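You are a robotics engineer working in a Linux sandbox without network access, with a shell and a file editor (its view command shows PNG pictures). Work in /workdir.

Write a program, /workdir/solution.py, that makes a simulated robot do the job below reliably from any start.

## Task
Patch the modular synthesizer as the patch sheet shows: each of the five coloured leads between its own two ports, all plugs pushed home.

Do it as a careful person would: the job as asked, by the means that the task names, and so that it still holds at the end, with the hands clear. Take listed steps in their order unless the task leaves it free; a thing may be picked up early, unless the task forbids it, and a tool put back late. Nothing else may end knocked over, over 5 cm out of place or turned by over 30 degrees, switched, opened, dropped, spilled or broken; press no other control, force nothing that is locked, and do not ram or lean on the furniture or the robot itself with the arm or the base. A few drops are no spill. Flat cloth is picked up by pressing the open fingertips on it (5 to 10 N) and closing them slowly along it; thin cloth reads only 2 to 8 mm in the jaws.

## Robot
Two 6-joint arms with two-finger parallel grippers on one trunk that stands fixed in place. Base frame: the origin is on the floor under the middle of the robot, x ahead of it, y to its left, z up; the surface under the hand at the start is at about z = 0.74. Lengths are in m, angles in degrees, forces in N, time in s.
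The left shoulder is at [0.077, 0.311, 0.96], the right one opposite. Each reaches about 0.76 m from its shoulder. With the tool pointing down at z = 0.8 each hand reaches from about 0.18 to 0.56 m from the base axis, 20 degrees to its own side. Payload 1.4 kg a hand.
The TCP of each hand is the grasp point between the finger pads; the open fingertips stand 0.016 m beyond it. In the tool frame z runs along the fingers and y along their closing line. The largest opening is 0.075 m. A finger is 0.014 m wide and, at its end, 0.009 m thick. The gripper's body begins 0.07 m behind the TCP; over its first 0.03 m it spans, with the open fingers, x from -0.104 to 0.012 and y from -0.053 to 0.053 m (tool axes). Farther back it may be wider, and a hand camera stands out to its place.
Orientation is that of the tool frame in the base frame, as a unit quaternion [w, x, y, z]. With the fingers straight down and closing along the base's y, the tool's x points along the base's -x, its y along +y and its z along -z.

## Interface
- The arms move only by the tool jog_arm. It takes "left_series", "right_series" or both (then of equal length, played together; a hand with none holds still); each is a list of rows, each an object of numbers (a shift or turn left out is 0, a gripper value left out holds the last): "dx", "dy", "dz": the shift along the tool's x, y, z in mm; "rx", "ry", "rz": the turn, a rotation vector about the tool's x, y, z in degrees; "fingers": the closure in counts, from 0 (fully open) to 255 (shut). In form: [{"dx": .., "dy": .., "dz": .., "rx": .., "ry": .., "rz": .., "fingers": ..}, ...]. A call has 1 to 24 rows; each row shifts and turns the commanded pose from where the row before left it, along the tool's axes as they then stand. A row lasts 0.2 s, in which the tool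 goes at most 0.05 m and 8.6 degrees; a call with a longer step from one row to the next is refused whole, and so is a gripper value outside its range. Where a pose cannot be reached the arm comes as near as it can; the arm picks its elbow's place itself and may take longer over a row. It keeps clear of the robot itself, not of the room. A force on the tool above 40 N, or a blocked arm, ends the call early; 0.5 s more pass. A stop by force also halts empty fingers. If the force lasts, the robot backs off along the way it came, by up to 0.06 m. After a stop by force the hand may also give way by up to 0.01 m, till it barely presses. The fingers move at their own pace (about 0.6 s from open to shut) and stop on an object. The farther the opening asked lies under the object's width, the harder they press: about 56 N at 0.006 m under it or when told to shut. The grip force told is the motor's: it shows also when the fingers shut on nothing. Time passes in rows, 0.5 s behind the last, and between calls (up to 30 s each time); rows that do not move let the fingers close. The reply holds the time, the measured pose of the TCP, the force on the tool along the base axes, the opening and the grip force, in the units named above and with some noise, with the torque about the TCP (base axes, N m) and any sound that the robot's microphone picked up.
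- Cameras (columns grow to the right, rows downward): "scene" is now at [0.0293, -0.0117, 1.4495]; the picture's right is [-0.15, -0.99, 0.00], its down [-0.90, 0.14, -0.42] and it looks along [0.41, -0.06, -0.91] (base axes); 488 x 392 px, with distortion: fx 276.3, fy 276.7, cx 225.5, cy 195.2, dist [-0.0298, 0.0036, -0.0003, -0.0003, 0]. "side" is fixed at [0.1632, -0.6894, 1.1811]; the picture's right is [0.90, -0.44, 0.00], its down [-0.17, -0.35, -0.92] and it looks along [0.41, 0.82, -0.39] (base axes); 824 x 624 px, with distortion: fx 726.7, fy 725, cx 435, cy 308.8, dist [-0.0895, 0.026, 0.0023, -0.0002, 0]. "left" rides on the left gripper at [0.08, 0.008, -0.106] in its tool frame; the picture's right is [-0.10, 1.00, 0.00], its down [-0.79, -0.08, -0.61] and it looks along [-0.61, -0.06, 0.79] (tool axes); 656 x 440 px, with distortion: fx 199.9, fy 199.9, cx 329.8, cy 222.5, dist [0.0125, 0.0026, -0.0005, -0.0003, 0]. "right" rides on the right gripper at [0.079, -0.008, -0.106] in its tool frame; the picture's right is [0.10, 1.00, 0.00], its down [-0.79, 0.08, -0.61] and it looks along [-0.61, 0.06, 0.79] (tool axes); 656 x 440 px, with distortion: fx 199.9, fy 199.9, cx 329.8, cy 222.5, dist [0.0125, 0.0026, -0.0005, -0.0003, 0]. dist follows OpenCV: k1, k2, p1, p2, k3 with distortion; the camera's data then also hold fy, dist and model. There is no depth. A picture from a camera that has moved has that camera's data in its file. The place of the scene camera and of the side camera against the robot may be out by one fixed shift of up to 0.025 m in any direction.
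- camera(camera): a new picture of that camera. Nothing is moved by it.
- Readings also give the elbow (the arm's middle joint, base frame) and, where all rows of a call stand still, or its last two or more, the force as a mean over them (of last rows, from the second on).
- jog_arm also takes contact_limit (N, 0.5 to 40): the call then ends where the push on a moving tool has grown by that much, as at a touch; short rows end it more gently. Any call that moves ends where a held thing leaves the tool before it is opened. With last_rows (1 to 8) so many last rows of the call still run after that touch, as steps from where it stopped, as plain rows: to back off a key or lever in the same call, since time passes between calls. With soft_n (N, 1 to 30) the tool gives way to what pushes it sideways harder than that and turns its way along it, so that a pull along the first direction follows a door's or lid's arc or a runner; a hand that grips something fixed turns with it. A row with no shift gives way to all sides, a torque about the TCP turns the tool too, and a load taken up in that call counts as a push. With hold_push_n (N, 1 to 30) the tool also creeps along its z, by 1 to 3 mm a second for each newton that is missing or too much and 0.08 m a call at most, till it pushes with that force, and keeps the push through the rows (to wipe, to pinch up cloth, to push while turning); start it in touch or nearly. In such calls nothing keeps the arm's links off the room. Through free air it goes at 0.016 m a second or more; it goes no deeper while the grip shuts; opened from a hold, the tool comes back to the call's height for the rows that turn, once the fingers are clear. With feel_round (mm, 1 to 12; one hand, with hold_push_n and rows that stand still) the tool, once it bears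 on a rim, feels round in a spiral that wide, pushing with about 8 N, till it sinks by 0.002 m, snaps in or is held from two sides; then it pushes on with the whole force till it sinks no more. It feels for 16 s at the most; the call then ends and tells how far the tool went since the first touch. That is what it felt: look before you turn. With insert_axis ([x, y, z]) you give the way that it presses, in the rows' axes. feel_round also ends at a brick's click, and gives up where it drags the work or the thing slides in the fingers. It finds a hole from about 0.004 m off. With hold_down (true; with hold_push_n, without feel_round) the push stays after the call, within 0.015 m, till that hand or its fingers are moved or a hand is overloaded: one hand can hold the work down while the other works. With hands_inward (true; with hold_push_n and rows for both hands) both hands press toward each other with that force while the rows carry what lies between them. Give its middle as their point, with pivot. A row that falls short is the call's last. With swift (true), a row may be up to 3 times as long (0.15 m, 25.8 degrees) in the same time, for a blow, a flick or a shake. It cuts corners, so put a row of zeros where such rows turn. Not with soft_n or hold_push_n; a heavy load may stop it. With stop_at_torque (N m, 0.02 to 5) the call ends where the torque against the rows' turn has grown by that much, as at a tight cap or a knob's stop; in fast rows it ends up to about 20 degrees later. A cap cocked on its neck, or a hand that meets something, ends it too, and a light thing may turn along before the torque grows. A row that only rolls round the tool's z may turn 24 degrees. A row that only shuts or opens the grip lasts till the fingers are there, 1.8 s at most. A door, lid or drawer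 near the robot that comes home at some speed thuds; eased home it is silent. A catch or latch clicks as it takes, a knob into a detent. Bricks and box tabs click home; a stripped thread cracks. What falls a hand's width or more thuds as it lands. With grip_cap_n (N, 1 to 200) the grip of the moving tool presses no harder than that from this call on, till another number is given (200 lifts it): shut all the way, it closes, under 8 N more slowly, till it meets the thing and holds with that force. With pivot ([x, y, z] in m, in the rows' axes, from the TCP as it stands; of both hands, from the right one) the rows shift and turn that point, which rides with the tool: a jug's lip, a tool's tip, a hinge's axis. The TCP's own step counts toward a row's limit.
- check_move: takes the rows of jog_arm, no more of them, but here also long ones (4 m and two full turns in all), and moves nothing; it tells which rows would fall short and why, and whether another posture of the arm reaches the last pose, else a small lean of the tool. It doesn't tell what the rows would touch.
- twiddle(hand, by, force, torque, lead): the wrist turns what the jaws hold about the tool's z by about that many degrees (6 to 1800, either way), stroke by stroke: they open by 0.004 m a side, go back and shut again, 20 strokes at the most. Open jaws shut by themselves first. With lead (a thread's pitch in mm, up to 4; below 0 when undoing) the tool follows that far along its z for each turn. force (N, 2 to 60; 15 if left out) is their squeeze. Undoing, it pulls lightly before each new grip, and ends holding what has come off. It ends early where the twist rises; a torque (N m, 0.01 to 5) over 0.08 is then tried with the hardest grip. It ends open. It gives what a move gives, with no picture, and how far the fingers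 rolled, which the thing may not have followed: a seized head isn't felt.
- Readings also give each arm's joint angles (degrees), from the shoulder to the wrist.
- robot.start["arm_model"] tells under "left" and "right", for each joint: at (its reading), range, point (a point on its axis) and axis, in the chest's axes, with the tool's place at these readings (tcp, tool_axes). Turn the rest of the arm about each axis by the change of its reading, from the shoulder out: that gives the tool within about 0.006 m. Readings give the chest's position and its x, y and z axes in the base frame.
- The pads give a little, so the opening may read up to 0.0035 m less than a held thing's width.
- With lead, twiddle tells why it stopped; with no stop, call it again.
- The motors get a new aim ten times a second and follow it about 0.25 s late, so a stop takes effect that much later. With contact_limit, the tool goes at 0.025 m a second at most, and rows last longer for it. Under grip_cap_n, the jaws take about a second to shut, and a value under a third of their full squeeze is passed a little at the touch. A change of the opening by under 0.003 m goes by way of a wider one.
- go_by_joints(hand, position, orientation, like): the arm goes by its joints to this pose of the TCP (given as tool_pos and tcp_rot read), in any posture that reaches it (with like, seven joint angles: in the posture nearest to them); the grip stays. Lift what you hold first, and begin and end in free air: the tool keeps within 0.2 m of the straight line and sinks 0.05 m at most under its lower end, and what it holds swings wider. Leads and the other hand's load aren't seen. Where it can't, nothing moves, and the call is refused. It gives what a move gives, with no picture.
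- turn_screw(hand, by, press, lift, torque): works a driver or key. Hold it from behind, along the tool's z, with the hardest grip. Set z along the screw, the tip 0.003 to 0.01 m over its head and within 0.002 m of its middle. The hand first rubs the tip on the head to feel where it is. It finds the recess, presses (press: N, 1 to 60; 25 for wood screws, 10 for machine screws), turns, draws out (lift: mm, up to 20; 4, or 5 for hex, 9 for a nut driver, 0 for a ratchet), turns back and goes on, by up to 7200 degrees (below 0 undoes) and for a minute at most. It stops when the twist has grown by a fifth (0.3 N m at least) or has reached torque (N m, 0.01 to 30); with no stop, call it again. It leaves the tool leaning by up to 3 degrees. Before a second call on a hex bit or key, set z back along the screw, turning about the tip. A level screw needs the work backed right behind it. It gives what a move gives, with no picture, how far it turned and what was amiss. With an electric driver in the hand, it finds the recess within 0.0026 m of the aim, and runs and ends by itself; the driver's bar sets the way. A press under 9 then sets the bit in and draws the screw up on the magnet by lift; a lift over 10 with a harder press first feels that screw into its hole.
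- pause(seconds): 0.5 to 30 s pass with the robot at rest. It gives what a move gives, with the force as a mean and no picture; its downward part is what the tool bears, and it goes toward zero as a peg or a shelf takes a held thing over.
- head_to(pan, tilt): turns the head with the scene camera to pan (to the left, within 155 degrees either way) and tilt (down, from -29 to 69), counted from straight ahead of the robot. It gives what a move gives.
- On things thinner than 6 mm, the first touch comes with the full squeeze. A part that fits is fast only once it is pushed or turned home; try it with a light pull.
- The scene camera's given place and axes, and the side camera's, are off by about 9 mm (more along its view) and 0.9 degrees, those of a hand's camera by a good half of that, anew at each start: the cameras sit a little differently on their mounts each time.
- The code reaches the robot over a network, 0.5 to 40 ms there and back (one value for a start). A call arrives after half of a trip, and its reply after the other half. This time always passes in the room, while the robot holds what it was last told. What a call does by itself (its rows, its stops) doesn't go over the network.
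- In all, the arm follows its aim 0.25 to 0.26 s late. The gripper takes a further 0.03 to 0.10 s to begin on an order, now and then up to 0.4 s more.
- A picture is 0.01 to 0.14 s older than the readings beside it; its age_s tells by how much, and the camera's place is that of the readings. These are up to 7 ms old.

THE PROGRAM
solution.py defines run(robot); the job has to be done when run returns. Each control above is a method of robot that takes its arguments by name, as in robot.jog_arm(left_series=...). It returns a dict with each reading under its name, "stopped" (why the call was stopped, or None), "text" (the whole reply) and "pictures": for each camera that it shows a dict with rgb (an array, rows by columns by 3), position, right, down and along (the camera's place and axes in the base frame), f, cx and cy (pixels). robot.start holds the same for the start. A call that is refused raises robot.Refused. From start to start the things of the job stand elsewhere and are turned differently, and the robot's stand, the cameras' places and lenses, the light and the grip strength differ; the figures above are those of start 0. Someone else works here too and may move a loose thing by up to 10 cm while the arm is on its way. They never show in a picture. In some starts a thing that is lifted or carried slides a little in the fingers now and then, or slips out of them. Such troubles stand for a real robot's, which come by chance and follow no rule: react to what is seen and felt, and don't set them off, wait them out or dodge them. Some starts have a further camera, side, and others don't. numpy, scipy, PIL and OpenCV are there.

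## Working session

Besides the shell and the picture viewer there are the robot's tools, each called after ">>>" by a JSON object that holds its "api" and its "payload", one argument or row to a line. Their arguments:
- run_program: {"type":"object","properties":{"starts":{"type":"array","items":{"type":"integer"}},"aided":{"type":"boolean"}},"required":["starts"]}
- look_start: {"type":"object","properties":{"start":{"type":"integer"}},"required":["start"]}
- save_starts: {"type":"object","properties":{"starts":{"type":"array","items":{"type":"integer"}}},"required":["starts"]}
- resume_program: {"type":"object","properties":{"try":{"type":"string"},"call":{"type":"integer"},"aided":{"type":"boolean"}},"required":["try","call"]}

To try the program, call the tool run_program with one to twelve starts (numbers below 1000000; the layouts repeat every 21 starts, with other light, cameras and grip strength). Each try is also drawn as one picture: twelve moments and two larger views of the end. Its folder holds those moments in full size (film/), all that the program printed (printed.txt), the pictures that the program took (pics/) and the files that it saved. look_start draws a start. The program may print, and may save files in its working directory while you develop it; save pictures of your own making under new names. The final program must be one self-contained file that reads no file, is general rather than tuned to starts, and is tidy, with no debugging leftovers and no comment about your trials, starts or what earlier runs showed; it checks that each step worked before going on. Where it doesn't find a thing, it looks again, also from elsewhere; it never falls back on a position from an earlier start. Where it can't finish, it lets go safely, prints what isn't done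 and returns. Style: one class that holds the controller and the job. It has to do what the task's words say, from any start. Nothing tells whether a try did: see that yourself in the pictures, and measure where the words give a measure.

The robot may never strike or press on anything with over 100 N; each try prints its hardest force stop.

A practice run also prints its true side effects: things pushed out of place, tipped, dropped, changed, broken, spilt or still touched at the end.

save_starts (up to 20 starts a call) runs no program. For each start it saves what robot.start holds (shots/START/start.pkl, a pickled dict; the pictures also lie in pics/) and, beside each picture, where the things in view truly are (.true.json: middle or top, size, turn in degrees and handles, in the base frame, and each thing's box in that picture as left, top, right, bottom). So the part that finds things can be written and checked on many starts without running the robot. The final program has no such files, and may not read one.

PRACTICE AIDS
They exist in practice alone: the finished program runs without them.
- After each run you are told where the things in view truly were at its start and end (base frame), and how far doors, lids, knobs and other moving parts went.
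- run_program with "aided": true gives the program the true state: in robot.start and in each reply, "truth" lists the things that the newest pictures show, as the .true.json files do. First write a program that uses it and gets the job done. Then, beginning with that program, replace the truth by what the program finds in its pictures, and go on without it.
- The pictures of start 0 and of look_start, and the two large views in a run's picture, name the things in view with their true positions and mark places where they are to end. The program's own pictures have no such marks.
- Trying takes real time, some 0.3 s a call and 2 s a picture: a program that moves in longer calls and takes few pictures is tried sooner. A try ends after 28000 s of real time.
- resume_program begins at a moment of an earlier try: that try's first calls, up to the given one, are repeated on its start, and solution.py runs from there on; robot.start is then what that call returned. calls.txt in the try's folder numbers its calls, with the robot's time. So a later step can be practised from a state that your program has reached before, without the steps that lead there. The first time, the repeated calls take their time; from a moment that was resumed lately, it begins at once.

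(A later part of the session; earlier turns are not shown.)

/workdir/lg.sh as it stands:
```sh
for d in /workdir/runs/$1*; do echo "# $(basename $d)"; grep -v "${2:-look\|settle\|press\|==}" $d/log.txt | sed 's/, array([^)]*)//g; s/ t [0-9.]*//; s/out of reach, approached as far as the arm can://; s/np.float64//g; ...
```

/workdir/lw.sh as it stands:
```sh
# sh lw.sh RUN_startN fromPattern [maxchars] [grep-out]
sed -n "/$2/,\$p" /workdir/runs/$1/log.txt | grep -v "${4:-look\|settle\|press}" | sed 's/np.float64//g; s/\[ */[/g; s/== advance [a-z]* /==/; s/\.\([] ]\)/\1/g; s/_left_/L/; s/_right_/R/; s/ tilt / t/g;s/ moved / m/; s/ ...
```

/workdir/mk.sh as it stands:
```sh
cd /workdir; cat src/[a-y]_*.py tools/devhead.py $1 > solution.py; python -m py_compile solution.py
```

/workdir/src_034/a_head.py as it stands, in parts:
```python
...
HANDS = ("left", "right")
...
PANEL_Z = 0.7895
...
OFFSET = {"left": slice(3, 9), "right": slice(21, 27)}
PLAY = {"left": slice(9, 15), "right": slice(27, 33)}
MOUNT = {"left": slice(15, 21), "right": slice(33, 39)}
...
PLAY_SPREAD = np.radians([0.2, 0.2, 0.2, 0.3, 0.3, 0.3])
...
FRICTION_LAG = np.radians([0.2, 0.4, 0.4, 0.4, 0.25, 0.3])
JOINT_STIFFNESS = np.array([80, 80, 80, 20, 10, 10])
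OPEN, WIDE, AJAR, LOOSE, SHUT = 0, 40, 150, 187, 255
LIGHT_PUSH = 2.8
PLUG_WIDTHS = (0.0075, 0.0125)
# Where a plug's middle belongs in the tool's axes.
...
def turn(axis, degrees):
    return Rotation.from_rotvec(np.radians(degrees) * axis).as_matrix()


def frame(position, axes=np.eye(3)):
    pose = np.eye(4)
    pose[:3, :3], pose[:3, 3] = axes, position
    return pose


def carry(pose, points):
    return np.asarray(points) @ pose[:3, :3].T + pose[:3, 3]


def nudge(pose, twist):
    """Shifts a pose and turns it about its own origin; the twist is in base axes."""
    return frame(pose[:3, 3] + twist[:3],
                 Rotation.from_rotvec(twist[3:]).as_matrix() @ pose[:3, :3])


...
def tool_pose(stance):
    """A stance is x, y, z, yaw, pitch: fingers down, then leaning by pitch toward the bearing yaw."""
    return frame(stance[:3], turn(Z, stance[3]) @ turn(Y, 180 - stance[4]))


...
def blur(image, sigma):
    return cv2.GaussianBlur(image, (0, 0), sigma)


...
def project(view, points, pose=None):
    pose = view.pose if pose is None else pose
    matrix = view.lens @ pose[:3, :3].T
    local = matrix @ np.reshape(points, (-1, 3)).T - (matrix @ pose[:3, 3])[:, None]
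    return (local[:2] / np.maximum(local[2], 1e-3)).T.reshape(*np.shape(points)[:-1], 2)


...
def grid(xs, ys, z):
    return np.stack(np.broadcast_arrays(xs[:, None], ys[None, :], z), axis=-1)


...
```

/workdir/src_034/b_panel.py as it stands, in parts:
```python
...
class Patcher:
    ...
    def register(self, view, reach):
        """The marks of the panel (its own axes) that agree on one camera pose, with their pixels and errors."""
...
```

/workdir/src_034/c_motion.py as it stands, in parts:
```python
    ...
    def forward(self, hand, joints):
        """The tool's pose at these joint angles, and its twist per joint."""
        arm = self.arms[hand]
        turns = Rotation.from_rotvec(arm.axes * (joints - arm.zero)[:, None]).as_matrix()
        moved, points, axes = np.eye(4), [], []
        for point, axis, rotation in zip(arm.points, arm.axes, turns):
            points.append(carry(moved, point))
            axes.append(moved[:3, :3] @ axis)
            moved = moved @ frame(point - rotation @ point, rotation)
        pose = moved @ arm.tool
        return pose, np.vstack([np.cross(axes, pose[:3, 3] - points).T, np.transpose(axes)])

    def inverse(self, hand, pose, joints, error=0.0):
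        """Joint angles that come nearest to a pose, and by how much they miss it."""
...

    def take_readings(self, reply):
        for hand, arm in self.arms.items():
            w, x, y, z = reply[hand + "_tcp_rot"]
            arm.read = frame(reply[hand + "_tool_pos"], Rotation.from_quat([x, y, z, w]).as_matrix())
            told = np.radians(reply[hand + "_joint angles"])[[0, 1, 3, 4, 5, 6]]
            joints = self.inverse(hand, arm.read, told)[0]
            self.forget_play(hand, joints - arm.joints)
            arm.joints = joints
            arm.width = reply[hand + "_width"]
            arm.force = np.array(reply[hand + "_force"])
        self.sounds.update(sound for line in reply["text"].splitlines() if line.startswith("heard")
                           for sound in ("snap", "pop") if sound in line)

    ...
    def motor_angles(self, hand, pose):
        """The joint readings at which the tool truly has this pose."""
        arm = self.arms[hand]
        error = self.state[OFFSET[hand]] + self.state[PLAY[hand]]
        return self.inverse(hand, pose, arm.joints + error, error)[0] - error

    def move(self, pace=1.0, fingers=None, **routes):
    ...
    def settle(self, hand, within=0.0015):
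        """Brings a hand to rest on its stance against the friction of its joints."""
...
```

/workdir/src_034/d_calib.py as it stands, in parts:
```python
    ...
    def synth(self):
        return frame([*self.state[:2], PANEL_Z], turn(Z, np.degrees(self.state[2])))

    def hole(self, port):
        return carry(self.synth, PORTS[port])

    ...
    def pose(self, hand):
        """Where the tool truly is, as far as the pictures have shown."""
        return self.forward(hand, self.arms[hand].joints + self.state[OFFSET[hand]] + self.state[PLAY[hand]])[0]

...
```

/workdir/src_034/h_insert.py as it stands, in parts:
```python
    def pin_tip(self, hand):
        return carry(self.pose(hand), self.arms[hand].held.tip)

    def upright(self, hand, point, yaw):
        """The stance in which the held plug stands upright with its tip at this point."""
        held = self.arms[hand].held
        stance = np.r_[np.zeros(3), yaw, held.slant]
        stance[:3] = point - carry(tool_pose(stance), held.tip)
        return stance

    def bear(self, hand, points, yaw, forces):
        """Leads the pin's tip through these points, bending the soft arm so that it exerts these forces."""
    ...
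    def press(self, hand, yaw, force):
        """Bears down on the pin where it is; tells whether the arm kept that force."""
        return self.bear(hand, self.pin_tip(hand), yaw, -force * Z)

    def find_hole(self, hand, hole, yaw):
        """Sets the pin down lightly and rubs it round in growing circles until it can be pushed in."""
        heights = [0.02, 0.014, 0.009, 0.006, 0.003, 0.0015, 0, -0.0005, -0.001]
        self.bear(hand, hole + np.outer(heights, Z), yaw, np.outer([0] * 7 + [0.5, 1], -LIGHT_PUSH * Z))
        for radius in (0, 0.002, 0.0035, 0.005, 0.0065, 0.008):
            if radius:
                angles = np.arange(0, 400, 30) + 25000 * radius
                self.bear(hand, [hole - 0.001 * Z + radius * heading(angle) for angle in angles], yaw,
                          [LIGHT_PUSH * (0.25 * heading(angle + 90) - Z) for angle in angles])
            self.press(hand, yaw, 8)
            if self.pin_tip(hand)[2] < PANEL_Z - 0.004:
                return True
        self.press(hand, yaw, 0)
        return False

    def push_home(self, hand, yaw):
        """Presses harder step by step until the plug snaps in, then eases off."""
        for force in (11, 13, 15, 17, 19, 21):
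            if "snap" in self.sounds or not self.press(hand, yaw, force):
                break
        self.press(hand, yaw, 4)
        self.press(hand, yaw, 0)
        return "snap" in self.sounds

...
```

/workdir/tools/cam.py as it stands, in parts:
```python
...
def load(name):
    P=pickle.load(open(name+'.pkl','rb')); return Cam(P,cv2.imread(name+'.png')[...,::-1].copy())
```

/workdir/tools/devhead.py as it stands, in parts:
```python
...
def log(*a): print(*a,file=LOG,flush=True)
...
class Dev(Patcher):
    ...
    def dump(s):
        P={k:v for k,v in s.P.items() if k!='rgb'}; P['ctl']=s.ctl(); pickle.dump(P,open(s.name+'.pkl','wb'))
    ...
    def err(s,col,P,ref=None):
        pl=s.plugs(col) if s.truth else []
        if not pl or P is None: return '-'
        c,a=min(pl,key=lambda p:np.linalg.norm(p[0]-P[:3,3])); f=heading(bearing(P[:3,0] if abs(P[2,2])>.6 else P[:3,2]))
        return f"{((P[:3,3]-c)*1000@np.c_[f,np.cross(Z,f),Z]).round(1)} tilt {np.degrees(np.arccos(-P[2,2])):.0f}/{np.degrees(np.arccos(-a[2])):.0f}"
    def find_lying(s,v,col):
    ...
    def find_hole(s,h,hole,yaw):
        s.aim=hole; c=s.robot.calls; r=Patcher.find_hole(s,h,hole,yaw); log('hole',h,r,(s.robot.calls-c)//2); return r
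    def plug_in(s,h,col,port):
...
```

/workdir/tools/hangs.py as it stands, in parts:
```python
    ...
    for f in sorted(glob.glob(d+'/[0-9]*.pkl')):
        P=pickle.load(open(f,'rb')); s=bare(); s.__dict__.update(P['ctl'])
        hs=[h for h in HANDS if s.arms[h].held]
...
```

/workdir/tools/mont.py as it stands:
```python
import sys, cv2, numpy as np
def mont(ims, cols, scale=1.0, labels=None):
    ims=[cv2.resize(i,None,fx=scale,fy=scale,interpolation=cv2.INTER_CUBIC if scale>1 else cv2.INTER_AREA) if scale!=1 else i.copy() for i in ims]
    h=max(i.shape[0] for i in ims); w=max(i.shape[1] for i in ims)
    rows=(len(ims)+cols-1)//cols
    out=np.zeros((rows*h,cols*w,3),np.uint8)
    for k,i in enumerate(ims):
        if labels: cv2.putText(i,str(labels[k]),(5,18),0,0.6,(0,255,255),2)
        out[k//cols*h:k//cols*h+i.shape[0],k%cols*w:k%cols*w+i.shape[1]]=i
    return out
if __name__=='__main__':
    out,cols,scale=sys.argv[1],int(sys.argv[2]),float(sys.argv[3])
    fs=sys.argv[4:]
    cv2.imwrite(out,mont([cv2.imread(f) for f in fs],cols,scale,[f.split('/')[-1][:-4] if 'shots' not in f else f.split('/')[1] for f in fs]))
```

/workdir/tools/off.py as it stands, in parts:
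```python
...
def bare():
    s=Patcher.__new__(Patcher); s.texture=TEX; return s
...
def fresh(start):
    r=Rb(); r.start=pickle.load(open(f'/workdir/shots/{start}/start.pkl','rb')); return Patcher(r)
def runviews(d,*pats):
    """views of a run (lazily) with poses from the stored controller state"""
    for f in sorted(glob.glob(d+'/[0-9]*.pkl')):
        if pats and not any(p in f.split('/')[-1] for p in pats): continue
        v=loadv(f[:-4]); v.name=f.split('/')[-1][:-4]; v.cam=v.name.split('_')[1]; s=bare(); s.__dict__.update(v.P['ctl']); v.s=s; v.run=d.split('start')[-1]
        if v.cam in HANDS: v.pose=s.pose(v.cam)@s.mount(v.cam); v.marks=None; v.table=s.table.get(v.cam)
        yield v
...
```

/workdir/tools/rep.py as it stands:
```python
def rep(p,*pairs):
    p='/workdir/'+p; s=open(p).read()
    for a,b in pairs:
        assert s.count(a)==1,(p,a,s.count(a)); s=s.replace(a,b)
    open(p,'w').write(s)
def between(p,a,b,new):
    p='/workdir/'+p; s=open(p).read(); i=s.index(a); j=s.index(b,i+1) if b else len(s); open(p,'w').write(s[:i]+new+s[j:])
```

View /workdir/v/a.png

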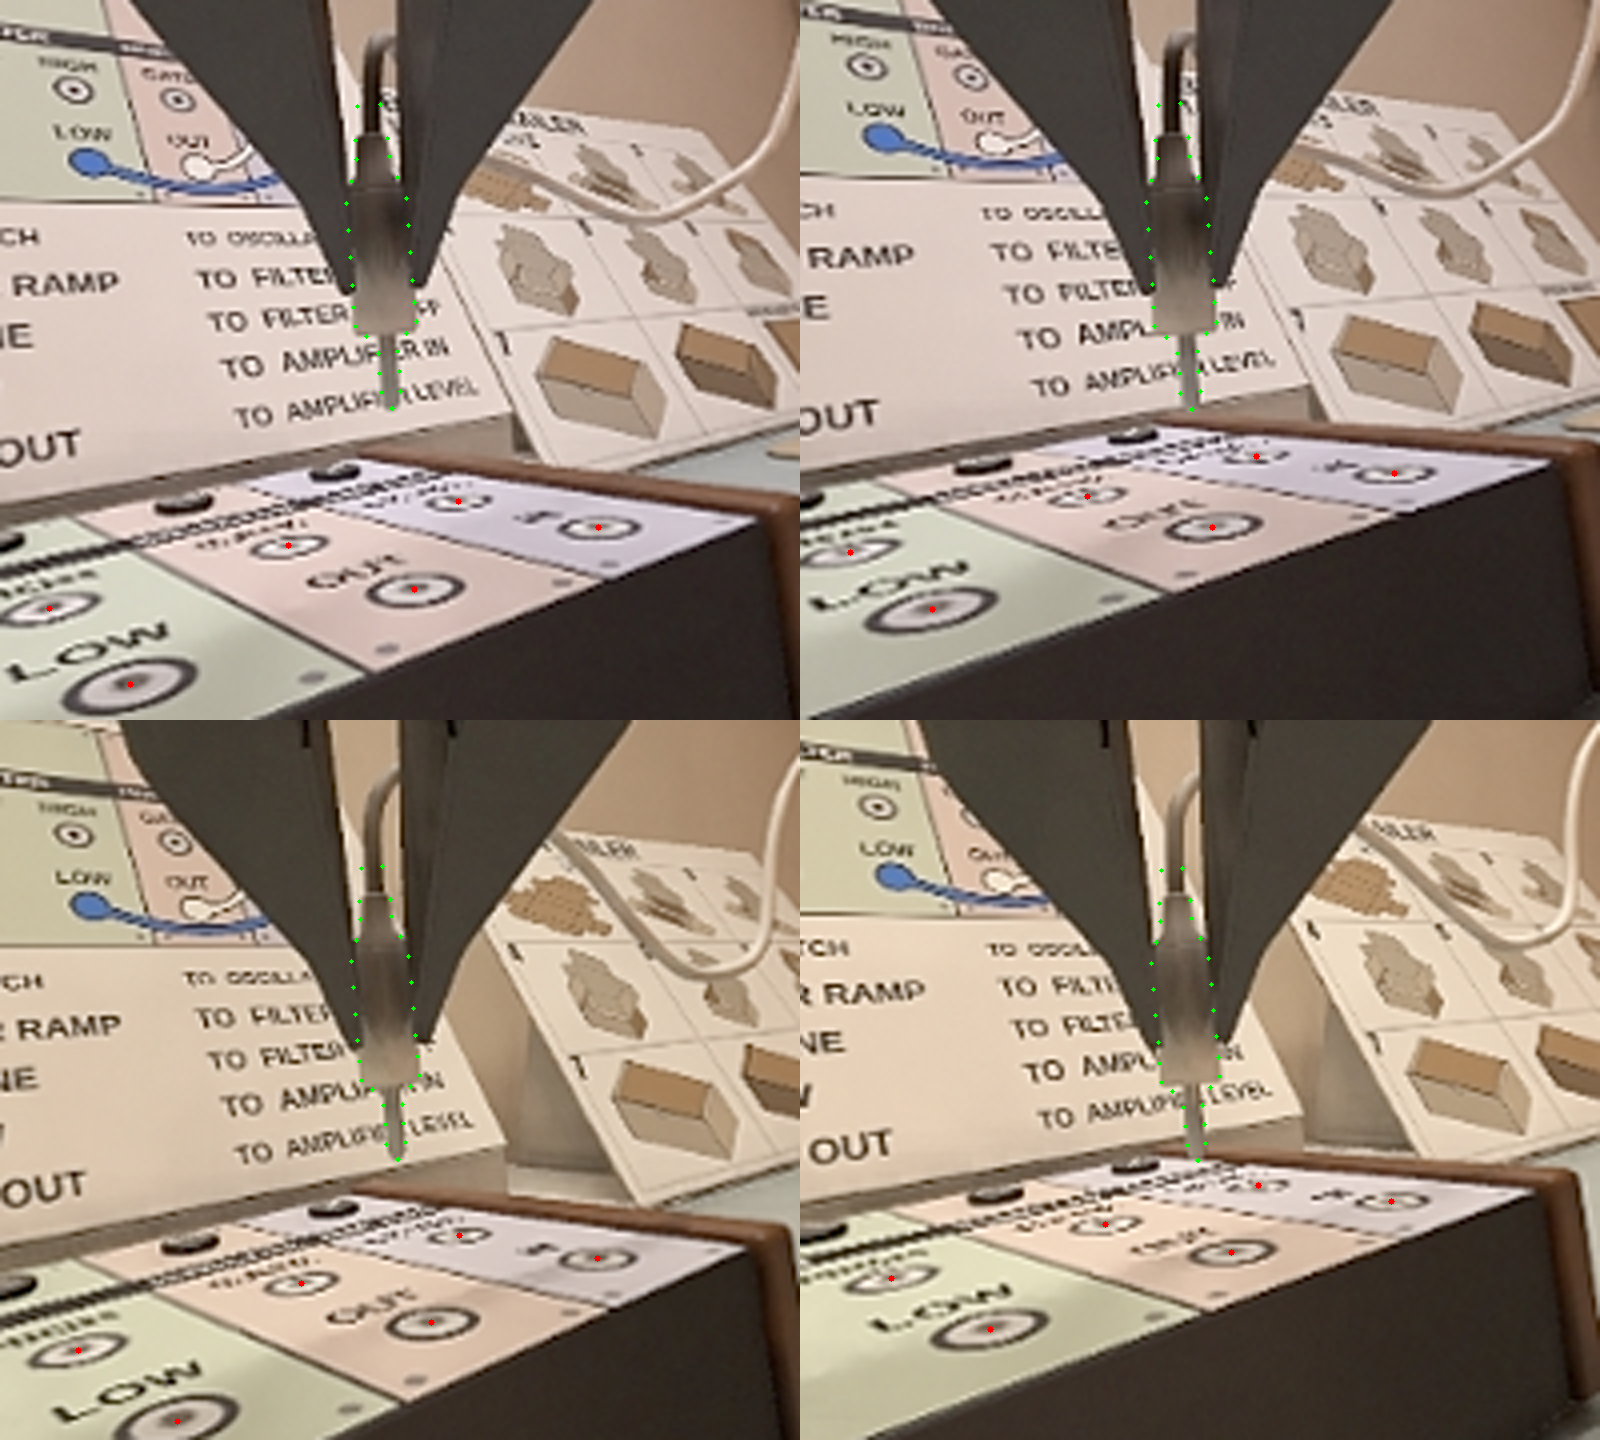

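```bash
cd /workdir; cat > tools/regall.py <<'E'
import sys; sys.path.insert(0,'/workdir/tools')
from off import *
for d in sys.argv[1:]:
    out=[]
    for v in runviews('runs/'+d,'left','right'):
        s=v.s
        if v.pose[2,3]<PANEL_Z+.028: continue
        m=s.register(v,0.004)
        if m: out.append(dict(name=v.name,hand=v.cam,joints=s.arms[v.cam].joints,lens=v.lens,points=m.points,pixels=m.pixels,errors=m.errors,synth_true=v.P['synth_true'],pose=s.pose(v.cam),synth=s.synth))
    pickle.dump((out,v.P['ctl']),open(f'v/marks_{d}.pkl','wb')); print(d,len(out))
E
(timeout 550 python tools/regall.py 034_start56 034_start54 &  timeout 550 python tools/regall.py 034_start68 034_start43; wait)
python - <<'E'
import sys; sys.path.insert(0,'/workdir/tools')
from off import *
s=fresh(0); a=s.arms['left']; print(a.points,a.axes,np.degrees(a.zero),a.tool,np.degrees(a.limits),sep='\n')
E
```

```text
034_start68 84
034_start43 87
034_start56 100
034_start54 79
[[0.0599 0.2999 0.9192]
 [0.0768 0.3106 0.9601]
 [0.0941 0.3215 1.2233]
 [0.3058 0.4555 1.2521]
 [0.3398 0.477  1.1784]
 [0.3065 0.4563 1.1428]]
[[ 0.      0.     -1.    ]
 [-0.5347  0.8451  0.    ]
 [-0.5347  0.8451  0.    ]
 [-0.5347  0.8451  0.    ]
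 [ 0.845   0.5347  0.0092]
 [-0.0027 -0.0129  0.9999]]
[-32.32   4.44  92.77  82.26  90.54 -32.26]
[[-1.     -0.0012  0.0027  0.2629]
 [-0.0012  0.9999  0.0129  0.458 ]
 [-0.0027  0.0129 -0.9999  1.0117]
 [ 0.      0.      0.      1.    ]]
[[-148.  173.]
 [ -88.  118.]
 [   2.  175.]
 [ -88.   88.]
 [   2.  178.]
 [-118.  118.]]
```

```bash
cd /workdir; cat > tools/batch.py <<'E'
import sys; sys.path.insert(0,'/workdir/tools')
from off import *
def chain(s,hand,joints):
    arm=s.arms[hand]; turns=Rotation.from_rotvec(arm.axes*(joints-arm.zero)[:,None]).as_matrix(); moved,points,axes=np.eye(4),[],[]
    for point,axis,rotation in zip(arm.points,arm.axes,turns):
        points.append(carry(moved,point)); axes.append(moved[:3,:3]@axis); moved=moved@frame(point-rotation@point,rotation)
    return moved@arm.tool,np.array(points),np.array(axes)
def grav(s,hand,q):
    T,p,a=chain(s,hand,q)
    ms=[(1,1.47,(p[1]+p[2])/2),(2,.98,(p[2]+p[3])/2),(3,.47,p[4]),(4,.4,p[5]),(5,.9,carry(T,[-.0,0,-.09]))]
    return np.array([sum(m*np.cross(c-p[i],-9.81*Z)@a[i] for k,m,c in ms if k>=i) for i in range(6)])
if __name__=='__main__':
  for d in sys.argv[1:]:
    out,ctl=pickle.load(open(f'v/marks_{d}.pkl','rb')); s=bare(); s.__dict__.update(ctl)
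    for hand in HANDS:
        vs=[o for o in out if o['hand']==hand]
        # per view: best joint errors given final mount and synth, linearised
        A=[];b=[];G=[];J=[]
        for o in vs:
            v=SimpleNamespace(lens=o['lens']); q=o['joints']; e0=s.state[OFFSET[hand]]; m0=s.state[MOUNT[hand]]
            def f(x):
                S=s.synth@frame([*x[12:14],0],turn(Z,np.degrees(x[14])))
                return ((project(v,carry(S,o['points']),s.forward(hand,q+e0+x[:6])[0]@nudge(s.arms[hand].mount,m0+x[6:12]))-o['pixels'])/o['errors'][:,None]).ravel()
            r=f(np.zeros(15)); a=np.stack([(f(1e-5*k)-r)/1e-5 for k in np.eye(15)],1)
            A.append(a); b.append(-r); G.append(grav(s,hand,q)); J.append(s.forward(hand,q)[1])
        G=np.array(G); Gc=G-G.mean(0)
        for mode in (0,1):
            H=np.diag(1/np.r_[[.05]*6,[.001]*3,[.004]*3,.003,.003,.005,np.array([1e-9,.01,.01,.03,.05,1e-9]) if mode else [1e-9]*6]**2); g=np.zeros(21); Ws=[]
            for a,r,gg in zip(A,b,Gc):
                F=np.c_[a,a[:,:6]*gg]; W=np.linalg.inv(np.eye(len(r))+a[:,:6]@np.diag(PLAY_SPREAD**2)@a[:,:6].T); H+=F.T@W@F; g+=F.T@W@r; Ws.append((F,W))
            x=np.linalg.solve(H,g)
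            play=np.array([np.diag(PLAY_SPREAD**2)@a[:,:6].T@W@(r-F@x) for a,r,(F,W) in zip(A,b,Ws)])
            tip=np.array([j[:3]@p for j,p in zip(J,play)])*1000
            print(d,hand[0],mode,len(vs),'play rms deg',np.degrees(play.std(0)).round(2),'tcp rms',tip.std(0).round(2),'max',abs(tip).max(0).round(1),'deg/Nm',np.degrees(x[16:20]).round(2) if mode else '')
  print(G.mean(0),G.std(0))
E
timeout 500 python tools/batch.py 034_start56 034_start54 034_start68 034_start43
```

```text
034_start56 l 0 55 play rms deg [0.14 0.15 0.08 0.11 0.17 0.17] tcp rms [0.71 1.06 1.2 ] max [1.8 2.9 3.8] deg/Nm 
034_start56 l 1 55 play rms deg [0.13 0.1  0.07 0.11 0.15 0.15] tcp rms [0.53 1.09 0.86] max [1.1 2.9 2.2] deg/Nm [ 0.05 -0.    0.2   0.93]
034_start56 r 0 45 play rms deg [0.11 0.11 0.06 0.13 0.2  0.18] tcp rms [0.71 1.02 0.69] max [2.  2.5 2.1] deg/Nm 
034_start56 r 1 45 play rms deg [0.11 0.1  0.05 0.11 0.2  0.17] tcp rms [0.61 1.01 0.68] max [2.2 2.6 1.7] deg/Nm [0.03 0.06 0.25 0.91]
034_start54 l 0 47 play rms deg [0.12 0.14 0.07 0.1  0.15 0.13] tcp rms [0.6  0.97 1.12] max [1.8 2.7 3.6] deg/Nm 
034_start54 l 1 47 play rms deg [0.12 0.1  0.07 0.11 0.12 0.11] tcp rms [0.51 1.01 0.89] max [1.3 2.7 1.9] deg/Nm [0.05 0.03 0.1  1.31]
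034_start54 r 0 32 play rms deg [0.08 0.09 0.06 0.11 0.15 0.15] tcp rms [0.55 0.57 0.59] max [1.4 1.2 1.7] deg/Nm 
034_start54 r 1 32 play rms deg [0.08 0.07 0.05 0.1  0.12 0.13] tcp rms [0.45 0.55 0.48] max [1.1 1.2 0.9] deg/Nm [0.03 0.01 0.23 1.33]
034_start68 l 0 42 play rms deg [0.11 0.11 0.07 0.1  0.15 0.17] tcp rms [0.65 1.01 0.96] max [1.5 2.6 2.5] deg/Nm 
034_start68 l 1 42 play rms deg [0.11 0.09 0.06 0.1  0.13 0.16] tcp rms [0.49 1.04 0.83] max [1.2 2.7 2.2] deg/Nm [0.04 0.15 0.1  1.02]
034_start68 r 0 42 play rms deg [0.1  0.11 0.07 0.13 0.19 0.25] tcp rms [0.52 0.88 0.97] max [1.2 1.7 2.9] deg/Nm 
034_start68 r 1 42 play rms deg [0.1  0.08 0.08 0.13 0.18 0.24] tcp rms [0.58 0.85 0.91] max [1.4 1.7 2.3] deg/Nm [0.06 0.02 0.17 0.65]
034_start43 l 0 53 play rms deg [0.1  0.11 0.06 0.07 0.14 0.09] tcp rms [0.64 0.65 0.95] max [1.6 1.8 3.3] deg/Nm 
034_start43 l 1 53 play rms deg [0.1  0.09 0.05 0.07 0.11 0.08] tcp rms [0.47 0.69 0.74] max [1.6 2.  1.8] deg/Nm [0.03 0.13 0.09 1.38]
034_start43 r 0 34 play rms deg [0.11 0.09 0.07 0.12 0.16 0.16] tcp rms [0.62 0.92 0.77] max [1.6 2.7 2.7] deg/Nm 
034_start43 r 1 34 play rms deg [0.11 0.08 0.05 0.09 0.14 0.14] tcp rms [0.41 0.85 0.44] max [1.  2.6 1.3] deg/Nm [0.02 0.1  0.24 1.29]
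[ 0.      8.3712  5.889   0.983   0.0696 -0.0022] [0.     2.3142 0.4884 0.7502 0.0997 0.0043]
```

```bash
cd /workdir; sed -n '280,284p' runs/034_start54/calls.txt | cut -c1-400; cat > /tmp/r3.py <<'E'
import sys; sys.path.insert(0,'/workdir/tools')
from off import *
for d,n,port in (('034_start54','075_','ENVELOPE OUT'),('034_start56','085_','ENVELOPE OUT'),('034_start66','07','ENVELOPE OUT')):
  for v in runviews('runs/'+d,n):
    s=v.s; h='left'
    if not s.arms[h].held or s.arms[h].stance[2]>.87: continue
    st=s.upright(h,s.hole(port),-32); q=s.motor_angles(h,tool_pose(st)); T,J=s.forward(h,q)
    print(v.name,st,np.degrees(q).round(1),np.degrees(s.state[OFFSET[h]]).round(1),np.degrees(s.state[PLAY[h]]).round(2),s.inverse(h,tool_pose(st),q)[1])
    Jt=J[:3]+np.cross(J[3:].T,T[:3,:3]@s.arms[h].held.tip).T; print((turn(Z,32)@Jt).round(3)); print('band mm',(abs(turn(Z,32)@Jt)*FRICTION_LAG*1000).round(1))
E
timeout 200 python /tmp/r3.py;  for s in 43 50 54 56 58 63 66 68; do echo -n "$s: "; grep "press 8\|^hole" runs/034_start$s/log.txt | sed 's/  press 8//; s/\[ */[/; s/hole //; s/ True//' | tr -s ' ' | tr '\n' ' ' | sed 's/left False.*//' | cut -c1-620; echo; done
```

```text
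280 504.6 s jog_arm
281 505.4 s jog_arm
282 508.9 s jog_arm
283 509.6 s jog_arm
284 513.0 s jog_arm
075_left_279 [  0.4893  -0.1135   0.8237 -32.      59.4913] [ 49.2  47.1  93.3 -21.4 103.7  11.2] [-2.2  0.3  0.3  1.7 -0.8 -3.1] [-0.07  0.3   0.   -0.1  -0.03 -0.4 ] 1.4813230651393048e-06
[[-0.151 -0.15  -0.322 -0.178  0.029  0.   ]
 [-0.596  0.046  0.1    0.055  0.189 -0.069]
 [ 0.    -0.593 -0.4   -0.198  0.016  0.004]]
band mm [[0.5 1.  2.2 1.2 0.1 0. ]
 [2.1 0.3 0.7 0.4 0.8 0.4]
 [0.  4.1 2.8 1.4 0.1 0. ]]
085_left_318 [  0.5135  -0.1284   0.8259 -32.      59.7809] [ 46.5  51.8  84.  -14.5 100.4   7.9] [-0.5  0.2 -0.1 -0.7  1.7 -0.1] [ 0.13  0.41 -0.02 -0.04  0.01 -0.54] 1.0615829345449647e-07
[[-0.134 -0.162 -0.32  -0.191  0.027 -0.002]
 [-0.617  0.042  0.083  0.049  0.19  -0.071]
 [ 0.    -0.611 -0.404 -0.19   0.013  0.002]]
band mm [[0.5 1.1 2.2 1.3 0.1 0. ]
 [2.2 0.3 0.6 0.3 0.8 0.4]
 [0.  4.3 2.8 1.3 0.1 0. ]]
43:  [-1.4 -2.4 -8.1] left 1  [-0.8 0.2 -8.6] right 1  [2.2 -1.4 -1.4]  [2.6 -2. -1.2]  [4.5 -1.5 -0.7]  [-1.6 -2. -7.4] left 4  [-2.7 -0.2 -10.3] right 1  [2.4 1. -1.5]  [4. -0.3 -1.3]  [1.9 -1.1 -1.1]  [-1.3 0.9 -1.2]  [-2.8 1.4 -1.7]  [-4.1 -0.9 -10.1] left 6  [-0.6 1.8 -10.3] right 1  [2.1 3.2 0.2]  [7.3 2.8 -0.1]  [4.4 -0.1 0.1]  [3.8 2.2 0.4]  [2.4 3.6 -0.1]  [2.6 3.5 0. ] 

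50:  [-1.9 -1.1 -7.1] left 1  [-0.6 -4.2 -2.1]  [1.5 -2.3 -1.7]  [3.6 -2.5 -1.4]  [2.4 -4. -1.2]  [-1.3 -4.3 -1.6]  [0.6 -1.5 -7.7] right 6  [-1.4 -1.6 -9.8] left 1  [-0.3 -3.5 -1.4]  [0.9 -1.6 -5.3] right 2 

54:  [-2. -2.2 -10.2] left 1  [-1.2 -1.7 0.8]  [-0.2 2.9 -7.2] right 2  [-1.3 -1.8 -9.7] left 1  [-1.1 -5.1 -0.4]  [0.3 -2.2 -0.7]  [-0.6 -1.4 -8.2] right 3  [0.6 -2.5 -1.8]  [-1.7 -2.7 -10.3] left 2  [-1.1 -0.9 -8.6] right 1  [3. -1.1 -0.6]  [6.8 -0.5 -0.4]  [6.1 -4.1 -0.1]  [5.5 -3.6 -0.2]  [3.6 0.1 -0.5]  [4.8 -0.9 -0.1] 

56:  [-0.8 -0.6 -8.4] left 1  [0.8 -3.9 -0.8]  [3. -2.1 -0.4]  [4.5 -0.9 -0.1]  [0.1 -0.1 -7.7] right 4  [-0.3 -2.2 -9.4] left 1  [-0.2 -1.8 -2.4]  [-1.7 -0.3 -8.8] right 2  [-1.2 -1.8 -9.5] left 1  [-2.1 -0. -8.9] right 1  [6.3 3.2 0.9]  [9.7 3. 0.8]  [10. 1.8 1. ]  [9.6 0.9 1.1]  [6.4 1.9 1.1]  [8.9 2. 0.9] 

58:  [-3.5 0.3 -7.3] left 1  [-2.5 1. -7.2] right 1  [-2. -0.4 -2.1]  [-3. -1.5 -8.2] left 2  [-2.6 -2.6 -8.6] right 1  [3.9 3.2 -1. ]  [4.1 1.4 -0.8]  [1.3 0.8 -0.7]  [0.2 -0. -0.7]  [-1. 3.5 -0.9]  [-3.5 0.3 -9. ] left 6  [-2. -2.7 -7.2] right 1 

63:  [-3. -0.6 -8.6] left 1  [-1. 1.2 -9.7] right 1  [-3.1 -1.4 -10. ] left 1  [-1.1 -3.9 -1.8]  [0.9 -3.4 -1.4]  [1.5 -2.9 -1.4]  [-1.7 -2. -0.8]  [-4.5 -2.6 -1.1]  [-5.3 0.1 -2.2] right False 6  [-3. -1.4 -2.6]  [-4.4 2.3 -9.2] right 2  [4.4 -0.5 -1.8]  [5.9 -1.2 -1.6]  [4.5 -1.9 -1.8]  [3.1 -2.6 -1.6]  [1.6 -1.2 -1.6]  [-2.5 0.5 -11.2] left 6  [-0.6 3.7 -8.2] right 1  [0.8 -1.1 -4.3] left 1 

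66:  [-3.7 -1. -10. ] left 1  [-0.1 0.3 -8. ] right 1  [-0.2 -4.4 -2.1]  [1.8 -1.8 -4.4] left 2  [-2. -3.4 -1.7]  [-3.1 0.8 -8.2] right 2  [-2. -1.2 -10.5] left 1  [-1.9 0.5 -7.3] right 1  [-1.9 -3.7 -10.1] left 1  [-2.2 2.3 -7.7] right 1  [-0.7 -1.2 -10.4] left 1  [-4.3 1.4 -8.2] right 1 

68:  [-1.9 -3.2 -8.7] left 1  [-0.5 1.1 -7.5] right 1  [-1.3 -1.8 -7.4] left 1  [-1.5 1.1 -7.6] right 1  [-0.2 -3.8 -4.2] left 1  [-2. 0.1 -5.6] right 1  [0.8 -2.1 -6.3] left 1  [-2.2 -0.2 -10.4] right 1  [2. 1.3 -0.4]  [4.1 0.2 -0.2]  [1.7 -1.5 -0.2]  [0.7 0.1 -0.3]  [-1. 0.9 -0.3]  [-3.5 0.8 -9.1] left 6  [-0.6 -0. -9.2] right 1 
```

```bash
cd /workdir; cat > tools/batch2.py <<'E'
import sys; sys.path.insert(0,'/workdir/tools')
from batch import *
for d in sys.argv[1:]:
    out,ctl=pickle.load(open(f'v/marks_{d}.pkl','rb')); s=bare(); s.__dict__.update(ctl)
    for hand in HANDS:
        vs=[o for o in out if o['hand']==hand]; A=[];b=[];G=[];J=[];L=[];D=[]
        for o in vs:
            v=SimpleNamespace(lens=o['lens']); q=o['joints']; e0=s.state[OFFSET[hand]]; m0=s.state[MOUNT[hand]]
            def f(x):
                S=s.synth@frame([*x[12:14],0],turn(Z,np.degrees(x[14])))
                return ((project(v,carry(S,o['points']),s.forward(hand,q+e0+x[:6])[0]@nudge(s.arms[hand].mount,m0+x[6:12]))-o['pixels'])/o['errors'][:,None]).ravel()
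            r=f(np.zeros(15)); a=np.stack([(f(1e-5*k)-r)/1e-5 for k in np.eye(15)],1)
            T,j=s.forward(hand,q); A.append(a); b.append(-r); J.append(j)
            L.append(j.T@np.r_[-Z,np.cross(-0.09*T[:3,2],-Z)])
            cmd=pickle.load(open(f"runs/{d}/{o['name']}.pkl",'rb'))['ctl']['arms'][hand].command
            D.append(np.tanh((s.inverse(hand,cmd,q)[0]-q)/0.002))
        L=np.array(L); D=np.array(D); L0=L-L.mean(0); S=np.tanh(L/0.004); S-=S.mean(0)
        for mode in ((1,0,0),(1,1,0),(1,1,1)):
            H=np.diag(1/np.r_[[.05]*6,[.001]*3,[.004]*3,.003,.003,.005,[.2*mode[0]+1e-9]*6,[.01*mode[1]+1e-9]*6,[.01*mode[2]+1e-9]*6]**2); g=np.zeros(33); Ws=[]
            for a,r,l,dd,ss in zip(A,b,L0,D,S):
                F=np.c_[a,a[:,:6]*l,a[:,:6]*dd,a[:,:6]*ss]; W=np.linalg.inv(np.eye(len(r))+a[:,:6]@np.diag(PLAY_SPREAD**2/2)@a[:,:6].T); H+=F.T@W@F; g+=F.T@W@r; Ws.append((F,W))
            x=np.linalg.solve(H,g)
            play=np.array([np.diag(PLAY_SPREAD**2/2)@a[:,:6].T@W@(r-F@x) for a,r,(F,W) in zip(A,b,Ws)])
            tip=np.array([j[:3]@p for j,p in zip(J,play)])*1000
            print(d[-2:],hand[0],'play',np.degrees(play.std(0)).round(2),'tcp',tip.std(0).round(1),'lever',x[16:20].round(3),*(['dir',np.degrees(x[21:27]).round(2)] if mode==(1,1,0) else []),*(['sgn',np.degrees(x[30:33]).round(2)] if mode[2] else []))
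E
timeout 500 python tools/batch2.py 034_start56 034_start68 034_start43 | sed 's/  */ /g; s/0\./\./g'
```

```text
56 l play [.12 .08 .06 .09 .13 .14] tcp [.5 1.1 .8] lever [ .031 -.004 .039 .165]
56 l play [.11 .08 .06 .08 .12 .14] tcp [.5 .9 .8] lever [ .03 -. .037 .167] dir [-.09 -. -.03 .01 -.01 -.08]
56 l play [.11 .08 .06 .08 .1 .14] tcp [.5 .9 .8] lever [ .03 -.002 .007 .334] sgn [ .15 -.19 .06]
56 r play [.1 .08 .05 .09 .17 .14] tcp [.6 1. .7] lever [ .014 -.01 .054 .145]
56 r play [.09 .08 .05 .09 .16 .14] tcp [.6 1. .7] lever [ .016 -.008 .052 .11 ] dir [-.08 -.02 -.01 -.01 -.09 -.04]
56 r play [.09 .08 .04 .07 .15 .14] tcp [.6 .9 .6] lever [ .017 -.009 -.017 .231] sgn [ .3 -.16 -.41]
68 l play [.1 .08 .05 .08 .12 .14] tcp [.5 1. .8] lever [.02 .02 .016 .186]
68 l play [.09 .08 .05 .08 .11 .13] tcp [.5 .9 .8] lever [.018 .021 .018 .152] dir [-.09 .01 -.04 .02 -.04 -.08]
68 l play [.08 .08 .04 .07 .1 .11] tcp [.4 .8 .8] lever [ .018 .029 -.013 .279] sgn [ .11 -.1 -.47]
68 r play [.08 .06 .07 .12 .15 .2 ] tcp [.5 .8 .9] lever [ .031 -.022 .037 .13 ]
68 r play [.08 .06 .07 .12 .14 .2 ] tcp [.6 .8 .9] lever [ .032 -.032 .038 .039] dir [-.02 -. -.06 .01 -.09 -.04]
68 r play [.09 .07 .05 .09 .11 .17] tcp [.5 .7 .7] lever [ .031 -.021 -.024 .245] sgn [ .24 -.26 -1.1 ]
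43 l play [.09 .07 .04 .06 .09 .07] tcp [.4 .7 .7] lever [ .022 .059 -.002 .225]
43 l play [.08 .07 .03 .05 .09 .07] tcp [.4 .6 .6] lever [ .018 .061 -.009 .188] dir [-.05 -.05 -.04 -.03 -.03 -.04]
43 l play [.08 .07 .03 .05 .09 .07] tcp [.4 .6 .6] lever [ .018 .059 -.027 .231] sgn [ .08 -.04 -.02]
43 r play [.09 .06 .05 .08 .12 .12] tcp [.4 .8 .5] lever [.012 .002 .057 .205]
43 r play [.09 .07 .05 .08 .11 .13] tcp [.4 .7 .4] lever [.011 .005 .059 .227] dir [-.05 .01 .02 .02 .07 .01]
43 r play [.09 .07 .04 .06 .1 .13] tcp [.4 .7 .4] lever [.011 .008 .02 .248] sgn [ .16 -.03 .21]
```

```bash
cd /workdir; python - <<'E'
import sys; sys.path.insert(0,'tools')
from rep import *
rep('src/a_head.py',("JOINT_STIFFNESS = np.array([80, 80, 80, 20, 10, 10])\n","JOINT_STIFFNESS = np.array([80, 80, 80, 20, 10, 10])\n# How far each joint sags beyond its motor, in radians for each metre of the hand's lever about it.\nSAG = np.array([0, 0.022, 0.01, 0.04, 0.18, 0])\n"),("LIGHT_PUSH = 2.8\n",""))
rep('src/c_motion.py',("""        return self.inverse(hand, pose, arm.joints + error, error)[0] - error
""","""        joints = self.inverse(hand, pose, arm.joints + error, error)[0]
        return joints - error - self.sag(hand, joints)
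"""),("            arm.joints = joints\n","            arm.joints, arm.sag = joints, self.sag(hand, joints)\n"),
("    def take_readings(self, reply):",'''    def sag(self, hand, joints):
        pose, slopes = self.forward(hand, joints)
        return SAG * (slopes.T @ np.r_[-Z, np.cross(0.09 * pose[:3, 2], Z)])

    def take_readings(self, reply):'''))
rep('src/d_calib.py',("        return self.forward(hand, self.arms[hand].joints + self.state[OFFSET[hand]] + self.state[PLAY[hand]])[0]","        arm = self.arms[hand]\n        return self.forward(hand, arm.joints + arm.sag + self.state[OFFSET[hand]] + self.state[PLAY[hand]])[0]"))
between('src/h_insert.py',"    def find_hole","    def push_home",'''    def set_down(self, hand, point, yaw):
        """Lifts the pin over to a point of the panel and lets it down lightly; tells where it landed."""
        self.bear(hand, [self.pin_tip(hand) + 0.003 * Z, point + 0.007 * Z, point + 0.005 * Z], yaw, np.zeros(3))
        self.settle(hand, 0.0008)
        self.bear(hand, point + np.outer([0.003, 0.001, 0.001, 0.001], Z), yaw, np.outer([0, 0, 1.5, 2.5], -Z))
        return self.pin_tip(hand)

    def find_hole(self, hand, hole, yaw):
        """Tries the pin wherever the hole is then likeliest to be, until it can be pushed in."""
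        steps = np.arange(-0.009, 0.0091, 0.0005)
        spots, drift = grid(steps, steps, 0.0), np.zeros(3)
        odds = (1 + ((spots / (0.003, 0.002, 1)) ** 2).sum(axis=2)) ** -2
        spots = carry(frame(hole, turn(Z, yaw)), spots)
        for _ in range(12):
            aim = spots.reshape(-1, 3)[blur(odds, 2.5).argmax()]
            landed = self.set_down(hand, aim - drift, yaw)
            self.press(hand, yaw, 8)
            if self.pin_tip(hand)[2] < PANEL_Z - 0.004:
                return True
            drift += (0.5, 0.5, 0) * (landed - aim)
            odds *= 1 - 0.9 * np.exp(-(np.linalg.norm((spots - landed)[..., :2], axis=2) / 0.0018) ** 4)
        self.press(hand, yaw, 0)
        return False

''')
rep('tools/off.py',("s.__dict__.update(v.P['ctl']); v.s=s;","s.__dict__.update(v.P['ctl']); [a.__dict__.setdefault('sag',0) for a in s.arms.values()]; v.s=s;"))
rep('tools/hangs.py',("s.__dict__.update(P['ctl'])","s.__dict__.update(P['ctl']); [a.__dict__.setdefault('sag',0) for a in s.arms.values()]"))
rep('tools/devhead.py',("s.aim=hole; c=s.robot.calls; r=Patcher.find_hole(s,h,hole,yaw); log('hole',h,r,(s.robot.calls-c)//2); return r","""s.aim=hole; s.pecks=0; r=Patcher.find_hole(s,h,hole,yaw); log('hole',h,r,s.pecks); return r
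    def set_down(s,h,p,yaw):
        r=Patcher.set_down(s,h,p,yaw); s.pecks+=1; log('  peck',((p-s.aim)*1000@turn(Z,yaw))[:2].round(1),((r-s.aim)*1000@turn(Z,yaw)).round(1)); return r"""),
("np.arccos(-P[2,2])","np.arccos(np.clip(-P[2,2],-1,1))"),("np.arccos(-a[2])","np.arccos(np.clip(-a[2],-1,1))"))
E
sh lw.sh 034_start50 "advance yellow" 900;  sh lw.sh 034_start63 "advance yellow" 2600 "look\|settle\|press\|lying\|held" | sed 's/Traceback.*//'; sh lw.sh 034_start56 "SETBACK" 700
```

```text
==200 314.2|lying 055L202 [('[-1.4 0.5 -0.5] t90/90', 0.57), ('[-0.7 0.1 -0.5] t90/90', 0.57)]|lying 056R203 []|lying 057L205 [('[-1.2 0.5 -0.5] t90/90', 0.71), ('[-1.7 0.6 -0.5] t90/90', 0.7)]|lying 058R206 []|lying 059L208 [('[-2.5 0.7 -0.5] t90/90', 0.57), ('[-2.3 0.3 -0.5] t90/90', 0.64)]|lying 060R209 []|chosen ('left', 0, 20) [389 120] 23|refind 061L212 [0.58] m0.4 [-1.4 0.9 -0.3] t90/90|SETBACK 218 the left hand missed the plug|==226 353.6|lying 064L228 [('[-2.2 0.4 -0.5] t90/90', 0.55), ('[-2.3 -0.9 -0.6] t90/90', 0.47)]|lying 065R229 []|lying 066L231 [('[-0.7 0.6 -0.5] t90/90', 0.46), ('[-2.3 0.5 -0.5] t90/90', 0.6)]|lying 067R232 []|lying 068L234 [('[-2.6 1 -0.5] t90/90', 0.56)]|lying 069R235 []|chosen ('left', 0, 20) [381 128] 14|refind 070L238 [0.62] m0.5 [-2.6 0.4 -0.7] t90/90|SETBACK 243 the left hand missed the plug|==251 390.7|lying 073L253 [('[-2 -0.3 -0.5] t90/90', 0.43

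==175 282.6|chosen ('left', 0, 20) [373 218] -4|refind 045L181 [0.7] m0.2 [-2.5 -0.4 -0.6] t90/90|grasp left 0.0097 [2.8 0 11.1] -70.0|==188 300.4|hanging 047R195 0.5 [-7 1 1] [-0.4 -2 1 ] t4/3|refind 048R197 [0.64] m0.6 [-0.6 -0.8 0.9] t4/3|grasp right 0.0099 [-0.1 -0 13.5] 61.0|==202 327.0|==206 344.8|hanging 050L212 0.56 [11 12 -10] [1.3 -2.1 0.6] t5/4|refind 051L214 [0.71] m1.6 [1.3 -0.9 1.6] t4/4|grasp left 0.01 [3 -0 13.3] 60.3|==217 361.8|refind 053R221 [0.57 0.21] m0.5 [0.7 -0.8 0.2] t1/1|refind 053R221 [0.43 0.4 ] m1.6 [0.6 -1.3 0.9] t2/2|refind 054L223 [0.62] m0.5 [-1.2 -0.7 0 ] t0/1|refind 055L225 [0.59] m0.1 [-2 -0.4 -0.3] t0/1|hole left True 6| > 238 heard: snap|plugged yellow left|==242 404.3|refind 056R244 [0.6] m0.3 [0.7 -1.1 0.1] t2/2|refind 057R246 [0.44] m0.7 [1.5 -0.6 -0 ] t1/2|hole right True 1| > 250 heard: snap|plugged yellow right|==256 418.3|chosen ('right', 0, 20) [398 -23] 29|refind 062R262 [0.65] m1.5 [-1.5 -0.8 -0.6] t90/90|grasp right 0.0095 [-4.2 -0 13.8] -71.5|==269 442.2|hanging 064L275 0.49 [0 6 -4] [0.8 -1.3 1.4] t3/3|refind 065L277 [0.6] m2.2 [-0.5 -0.6 0.4] t3/3|grasp left 0.0097 [3.8 0 12.9] 61.5|==282 469.2|==286 487.5|hanging 067R292 0.54 [7 -11 -16] [1.7 -0.1 1.2] t4/4|refind 068R294 [0.56] m2.9 [-0.2 0.8 2.8] t4/4|grasp right 0.01 [2.4 -0 12.3] 60.0|==296 505.2|refind 070R300 [0.32 0.19] m3.6 [-1.9 -1.6 0.5] t9/0|refind 070R300 [0.27 0.31] m1.0 [1.2 -2.2 1 ] t5/0|refind 071L302 [0.28] m3.1 [-2.6 -1.2 0.2] t4/3|refind 072L304 [0.3] m3.0 [-2.5 -0.4 -0.1] t3/3|hole left True 1| STOP 311 stopped in row 1 (left hand): the arm was blocked; the commanded pose is now the measured one|SETBACK 320 the left hand missed the plug|==328 540.0|SETBACK 335 the left hand missed the plug|==343 552.6|hanging 079L349 0.0 None -|hanging 080L351 0.3 [10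 64 35] [20.1 51.1 25.7] t16/33|hanging 081L353 0.31 [43 -16 -9] [47.2 -35.3 -18.3] t40/33|hanging 082L355 0.52 [-7 12 9] [2.3 -0.5 0 ] t33/33|refind 083L357 [0.64] m1.1 [0.8 1.1 0 ] t34/33|grasp left 0.0097 [4.7 0 12.6] 63.1|==359 597.0|refind 085R363 [0.37 0.19] m5.6 [11.3 5.7 1.7] t2/23|refind 085R363 [0.29 0.25] m0.5 [1.3 -1.1 0.6] t4/3|refind 086L365 [0.44] m5.4 [10.4 5.2 -4.4] t3/21|SETBACK 365 the white plug or the panel has shifted|l has shifted")|<run_path>.Setback: the white plug or the panel has shifted||During handling of the above exception, another exception occurred:||

SETBACK 361 the white plug did not find ENVELOPE OUT|==367 624.3| > 369 heard: thud|==370 630.8|hanging 091L376 0.5 [6 -1 -10] [0.5 1.5 -0.2] t11/10|refind 092L378 [0.61] m1.9 [-1.6 -0.4 0.2] t11/10|grasp left 0.0098 [2.3 -0 13.2] 59.1|==380 651.5|refind 094R384 [0.29 0.1 ] m2.3 [-4.3 0.5 -1.4] t13/0|held left [2.3 0.2 13 ] 59.5|refind 094R384 [0.21 0.31] m1.5 [0.9 0.5 1.4] t7/1|held right [0.6 0.6 15.4] 60.4|refind 095L386 [0.34] m1.2 [-3 -0.7 -0.1] t5/1|held left [2.5 -0.1 13 ] 59.5|refind 096L388 [0.29] m1.1 [-2.5 -1 1.2] t5/1|held left [1.7 -0.2 12.6] 59.5|hole left True 1| > 391 heard: snap|plugged white left|==395 674.9|refind 097R397 [0.44] m0.7 [-0.3 0.4 0.3] t2/2|held right [0.6 0.5
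```

```bash
cd /workdir; grep -A32 "^refind 072_left" runs/034_start63/log.txt | cut -c1-110 | sed 's/\[ */[/' | tr -s ' ' | tr '\n' '|'; ls runs/034_start63/07[3-8]*png; python - <<'E'
import sys; sys.path.insert(0,'/workdir/tools')
from off import *
g=lambda p:cv2.imread(glob.glob('runs/'+p+'*png')[0])
z=lambda im,r,k:cv2.resize(im[r[0]:r[1],r[2]:r[3]],None,fx=k,fy=k,interpolation=cv2.INTER_CUBIC)
ims=[z(g('034_start50/061_'),(60,240,210,450),3)[::-1,::-1],z(g('034_start50/070_'),(60,240,210,450),3)[::-1,::-1],z(g('034_start63/073_'),(200,470,300,660),2),z(g('034_start63/085_'),(80,260,210,450),3)[::-1,::-1]]
cv2.imwrite('v/a.png',mont(ims,2))
E
```

```text
refind 072_left_304 [0.3] moved 3.0 err [-2.5 -0.4 -0.1] tilt 3/3|held left [4.2 0.1 12.3] 62.3| press 8 [0.8 -1.1 -4.3]|hole left True 1| press 11 [1.6 -2.2 -5.8]| press 13 [1.8 -2.5 -6.5]| press 15 [2.5 -1.7 -8.4]| press 17 [4.5 -1.9 -9.6]| STOP 311 stopped in row 1 (left hand): the arm was blocked; the commanded pose is now the measured one| press 19 [14.8 -1.5 -0.5]| press 4 [15. -0.6 -3.4]| press 0 [15.4 -2.1 -2.3]| settle left [-3.9 0.9 -12.1] -> [-2.6 3.8 -6.3] 4|SETBACK 320 the left hand missed the plug|== advance white 328 540.0| look 075_left_331 18 0.9 [-0.3 0.2 -1.6]| settle left [-1.1 -1.3 3.3] -> [ 0.9 0. -0.5] 1|SETBACK 335 the left hand missed the plug|== advance white 343 552.6| look 078_left_347 19 0.5 [-0.8 -0.5 -0.3]| look 079_left_349 26 0.5 [0.1 0.6 -0.7]|hanging 079_left_349 0.0 None err -| look 080_left_351 23 1.6 [-0.4 -0.9 -0.1]|hanging 080_left_351 0.3 [10. 64. 35.] err [20.1 51.1 25.7] tilt 16/33| look 081_left_353 21 4.3 [0.9 -0.2 -0.6]|hanging 081_left_353 0.31 [43. -16. -9.] err [ 47.2 -35.3 -18.3] tilt 40/33| look 082_left_355 18 0.6 [-0.5 -0.7 -0. ]|hanging 082_left_355 0.52 [-7. 12.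 9.] err [ 2.3 -0.5 0. ] tilt 33/33| look 083_left_357 23 1.9 [0.9 0.2 -0.5]|refind 083_left_357 [0.64] moved 1.1 err [0.8 1.1 0. ] tilt 34/33| settle left [1.7 0.4 0.6] -> [ 0.5 -0.8 0.7] 1|grasp left 0.0097 [4.7 0. 12.6] 63.1|== advance white 359 597.0|runs/034_start63/073_side_setback.png
runs/034_start63/074_scene_setback.png
runs/034_start63/075_left_331.png
runs/034_start63/076_side_setback.png
runs/034_start63/077_scene_setback.png
runs/034_start63/078_left_347.png
```

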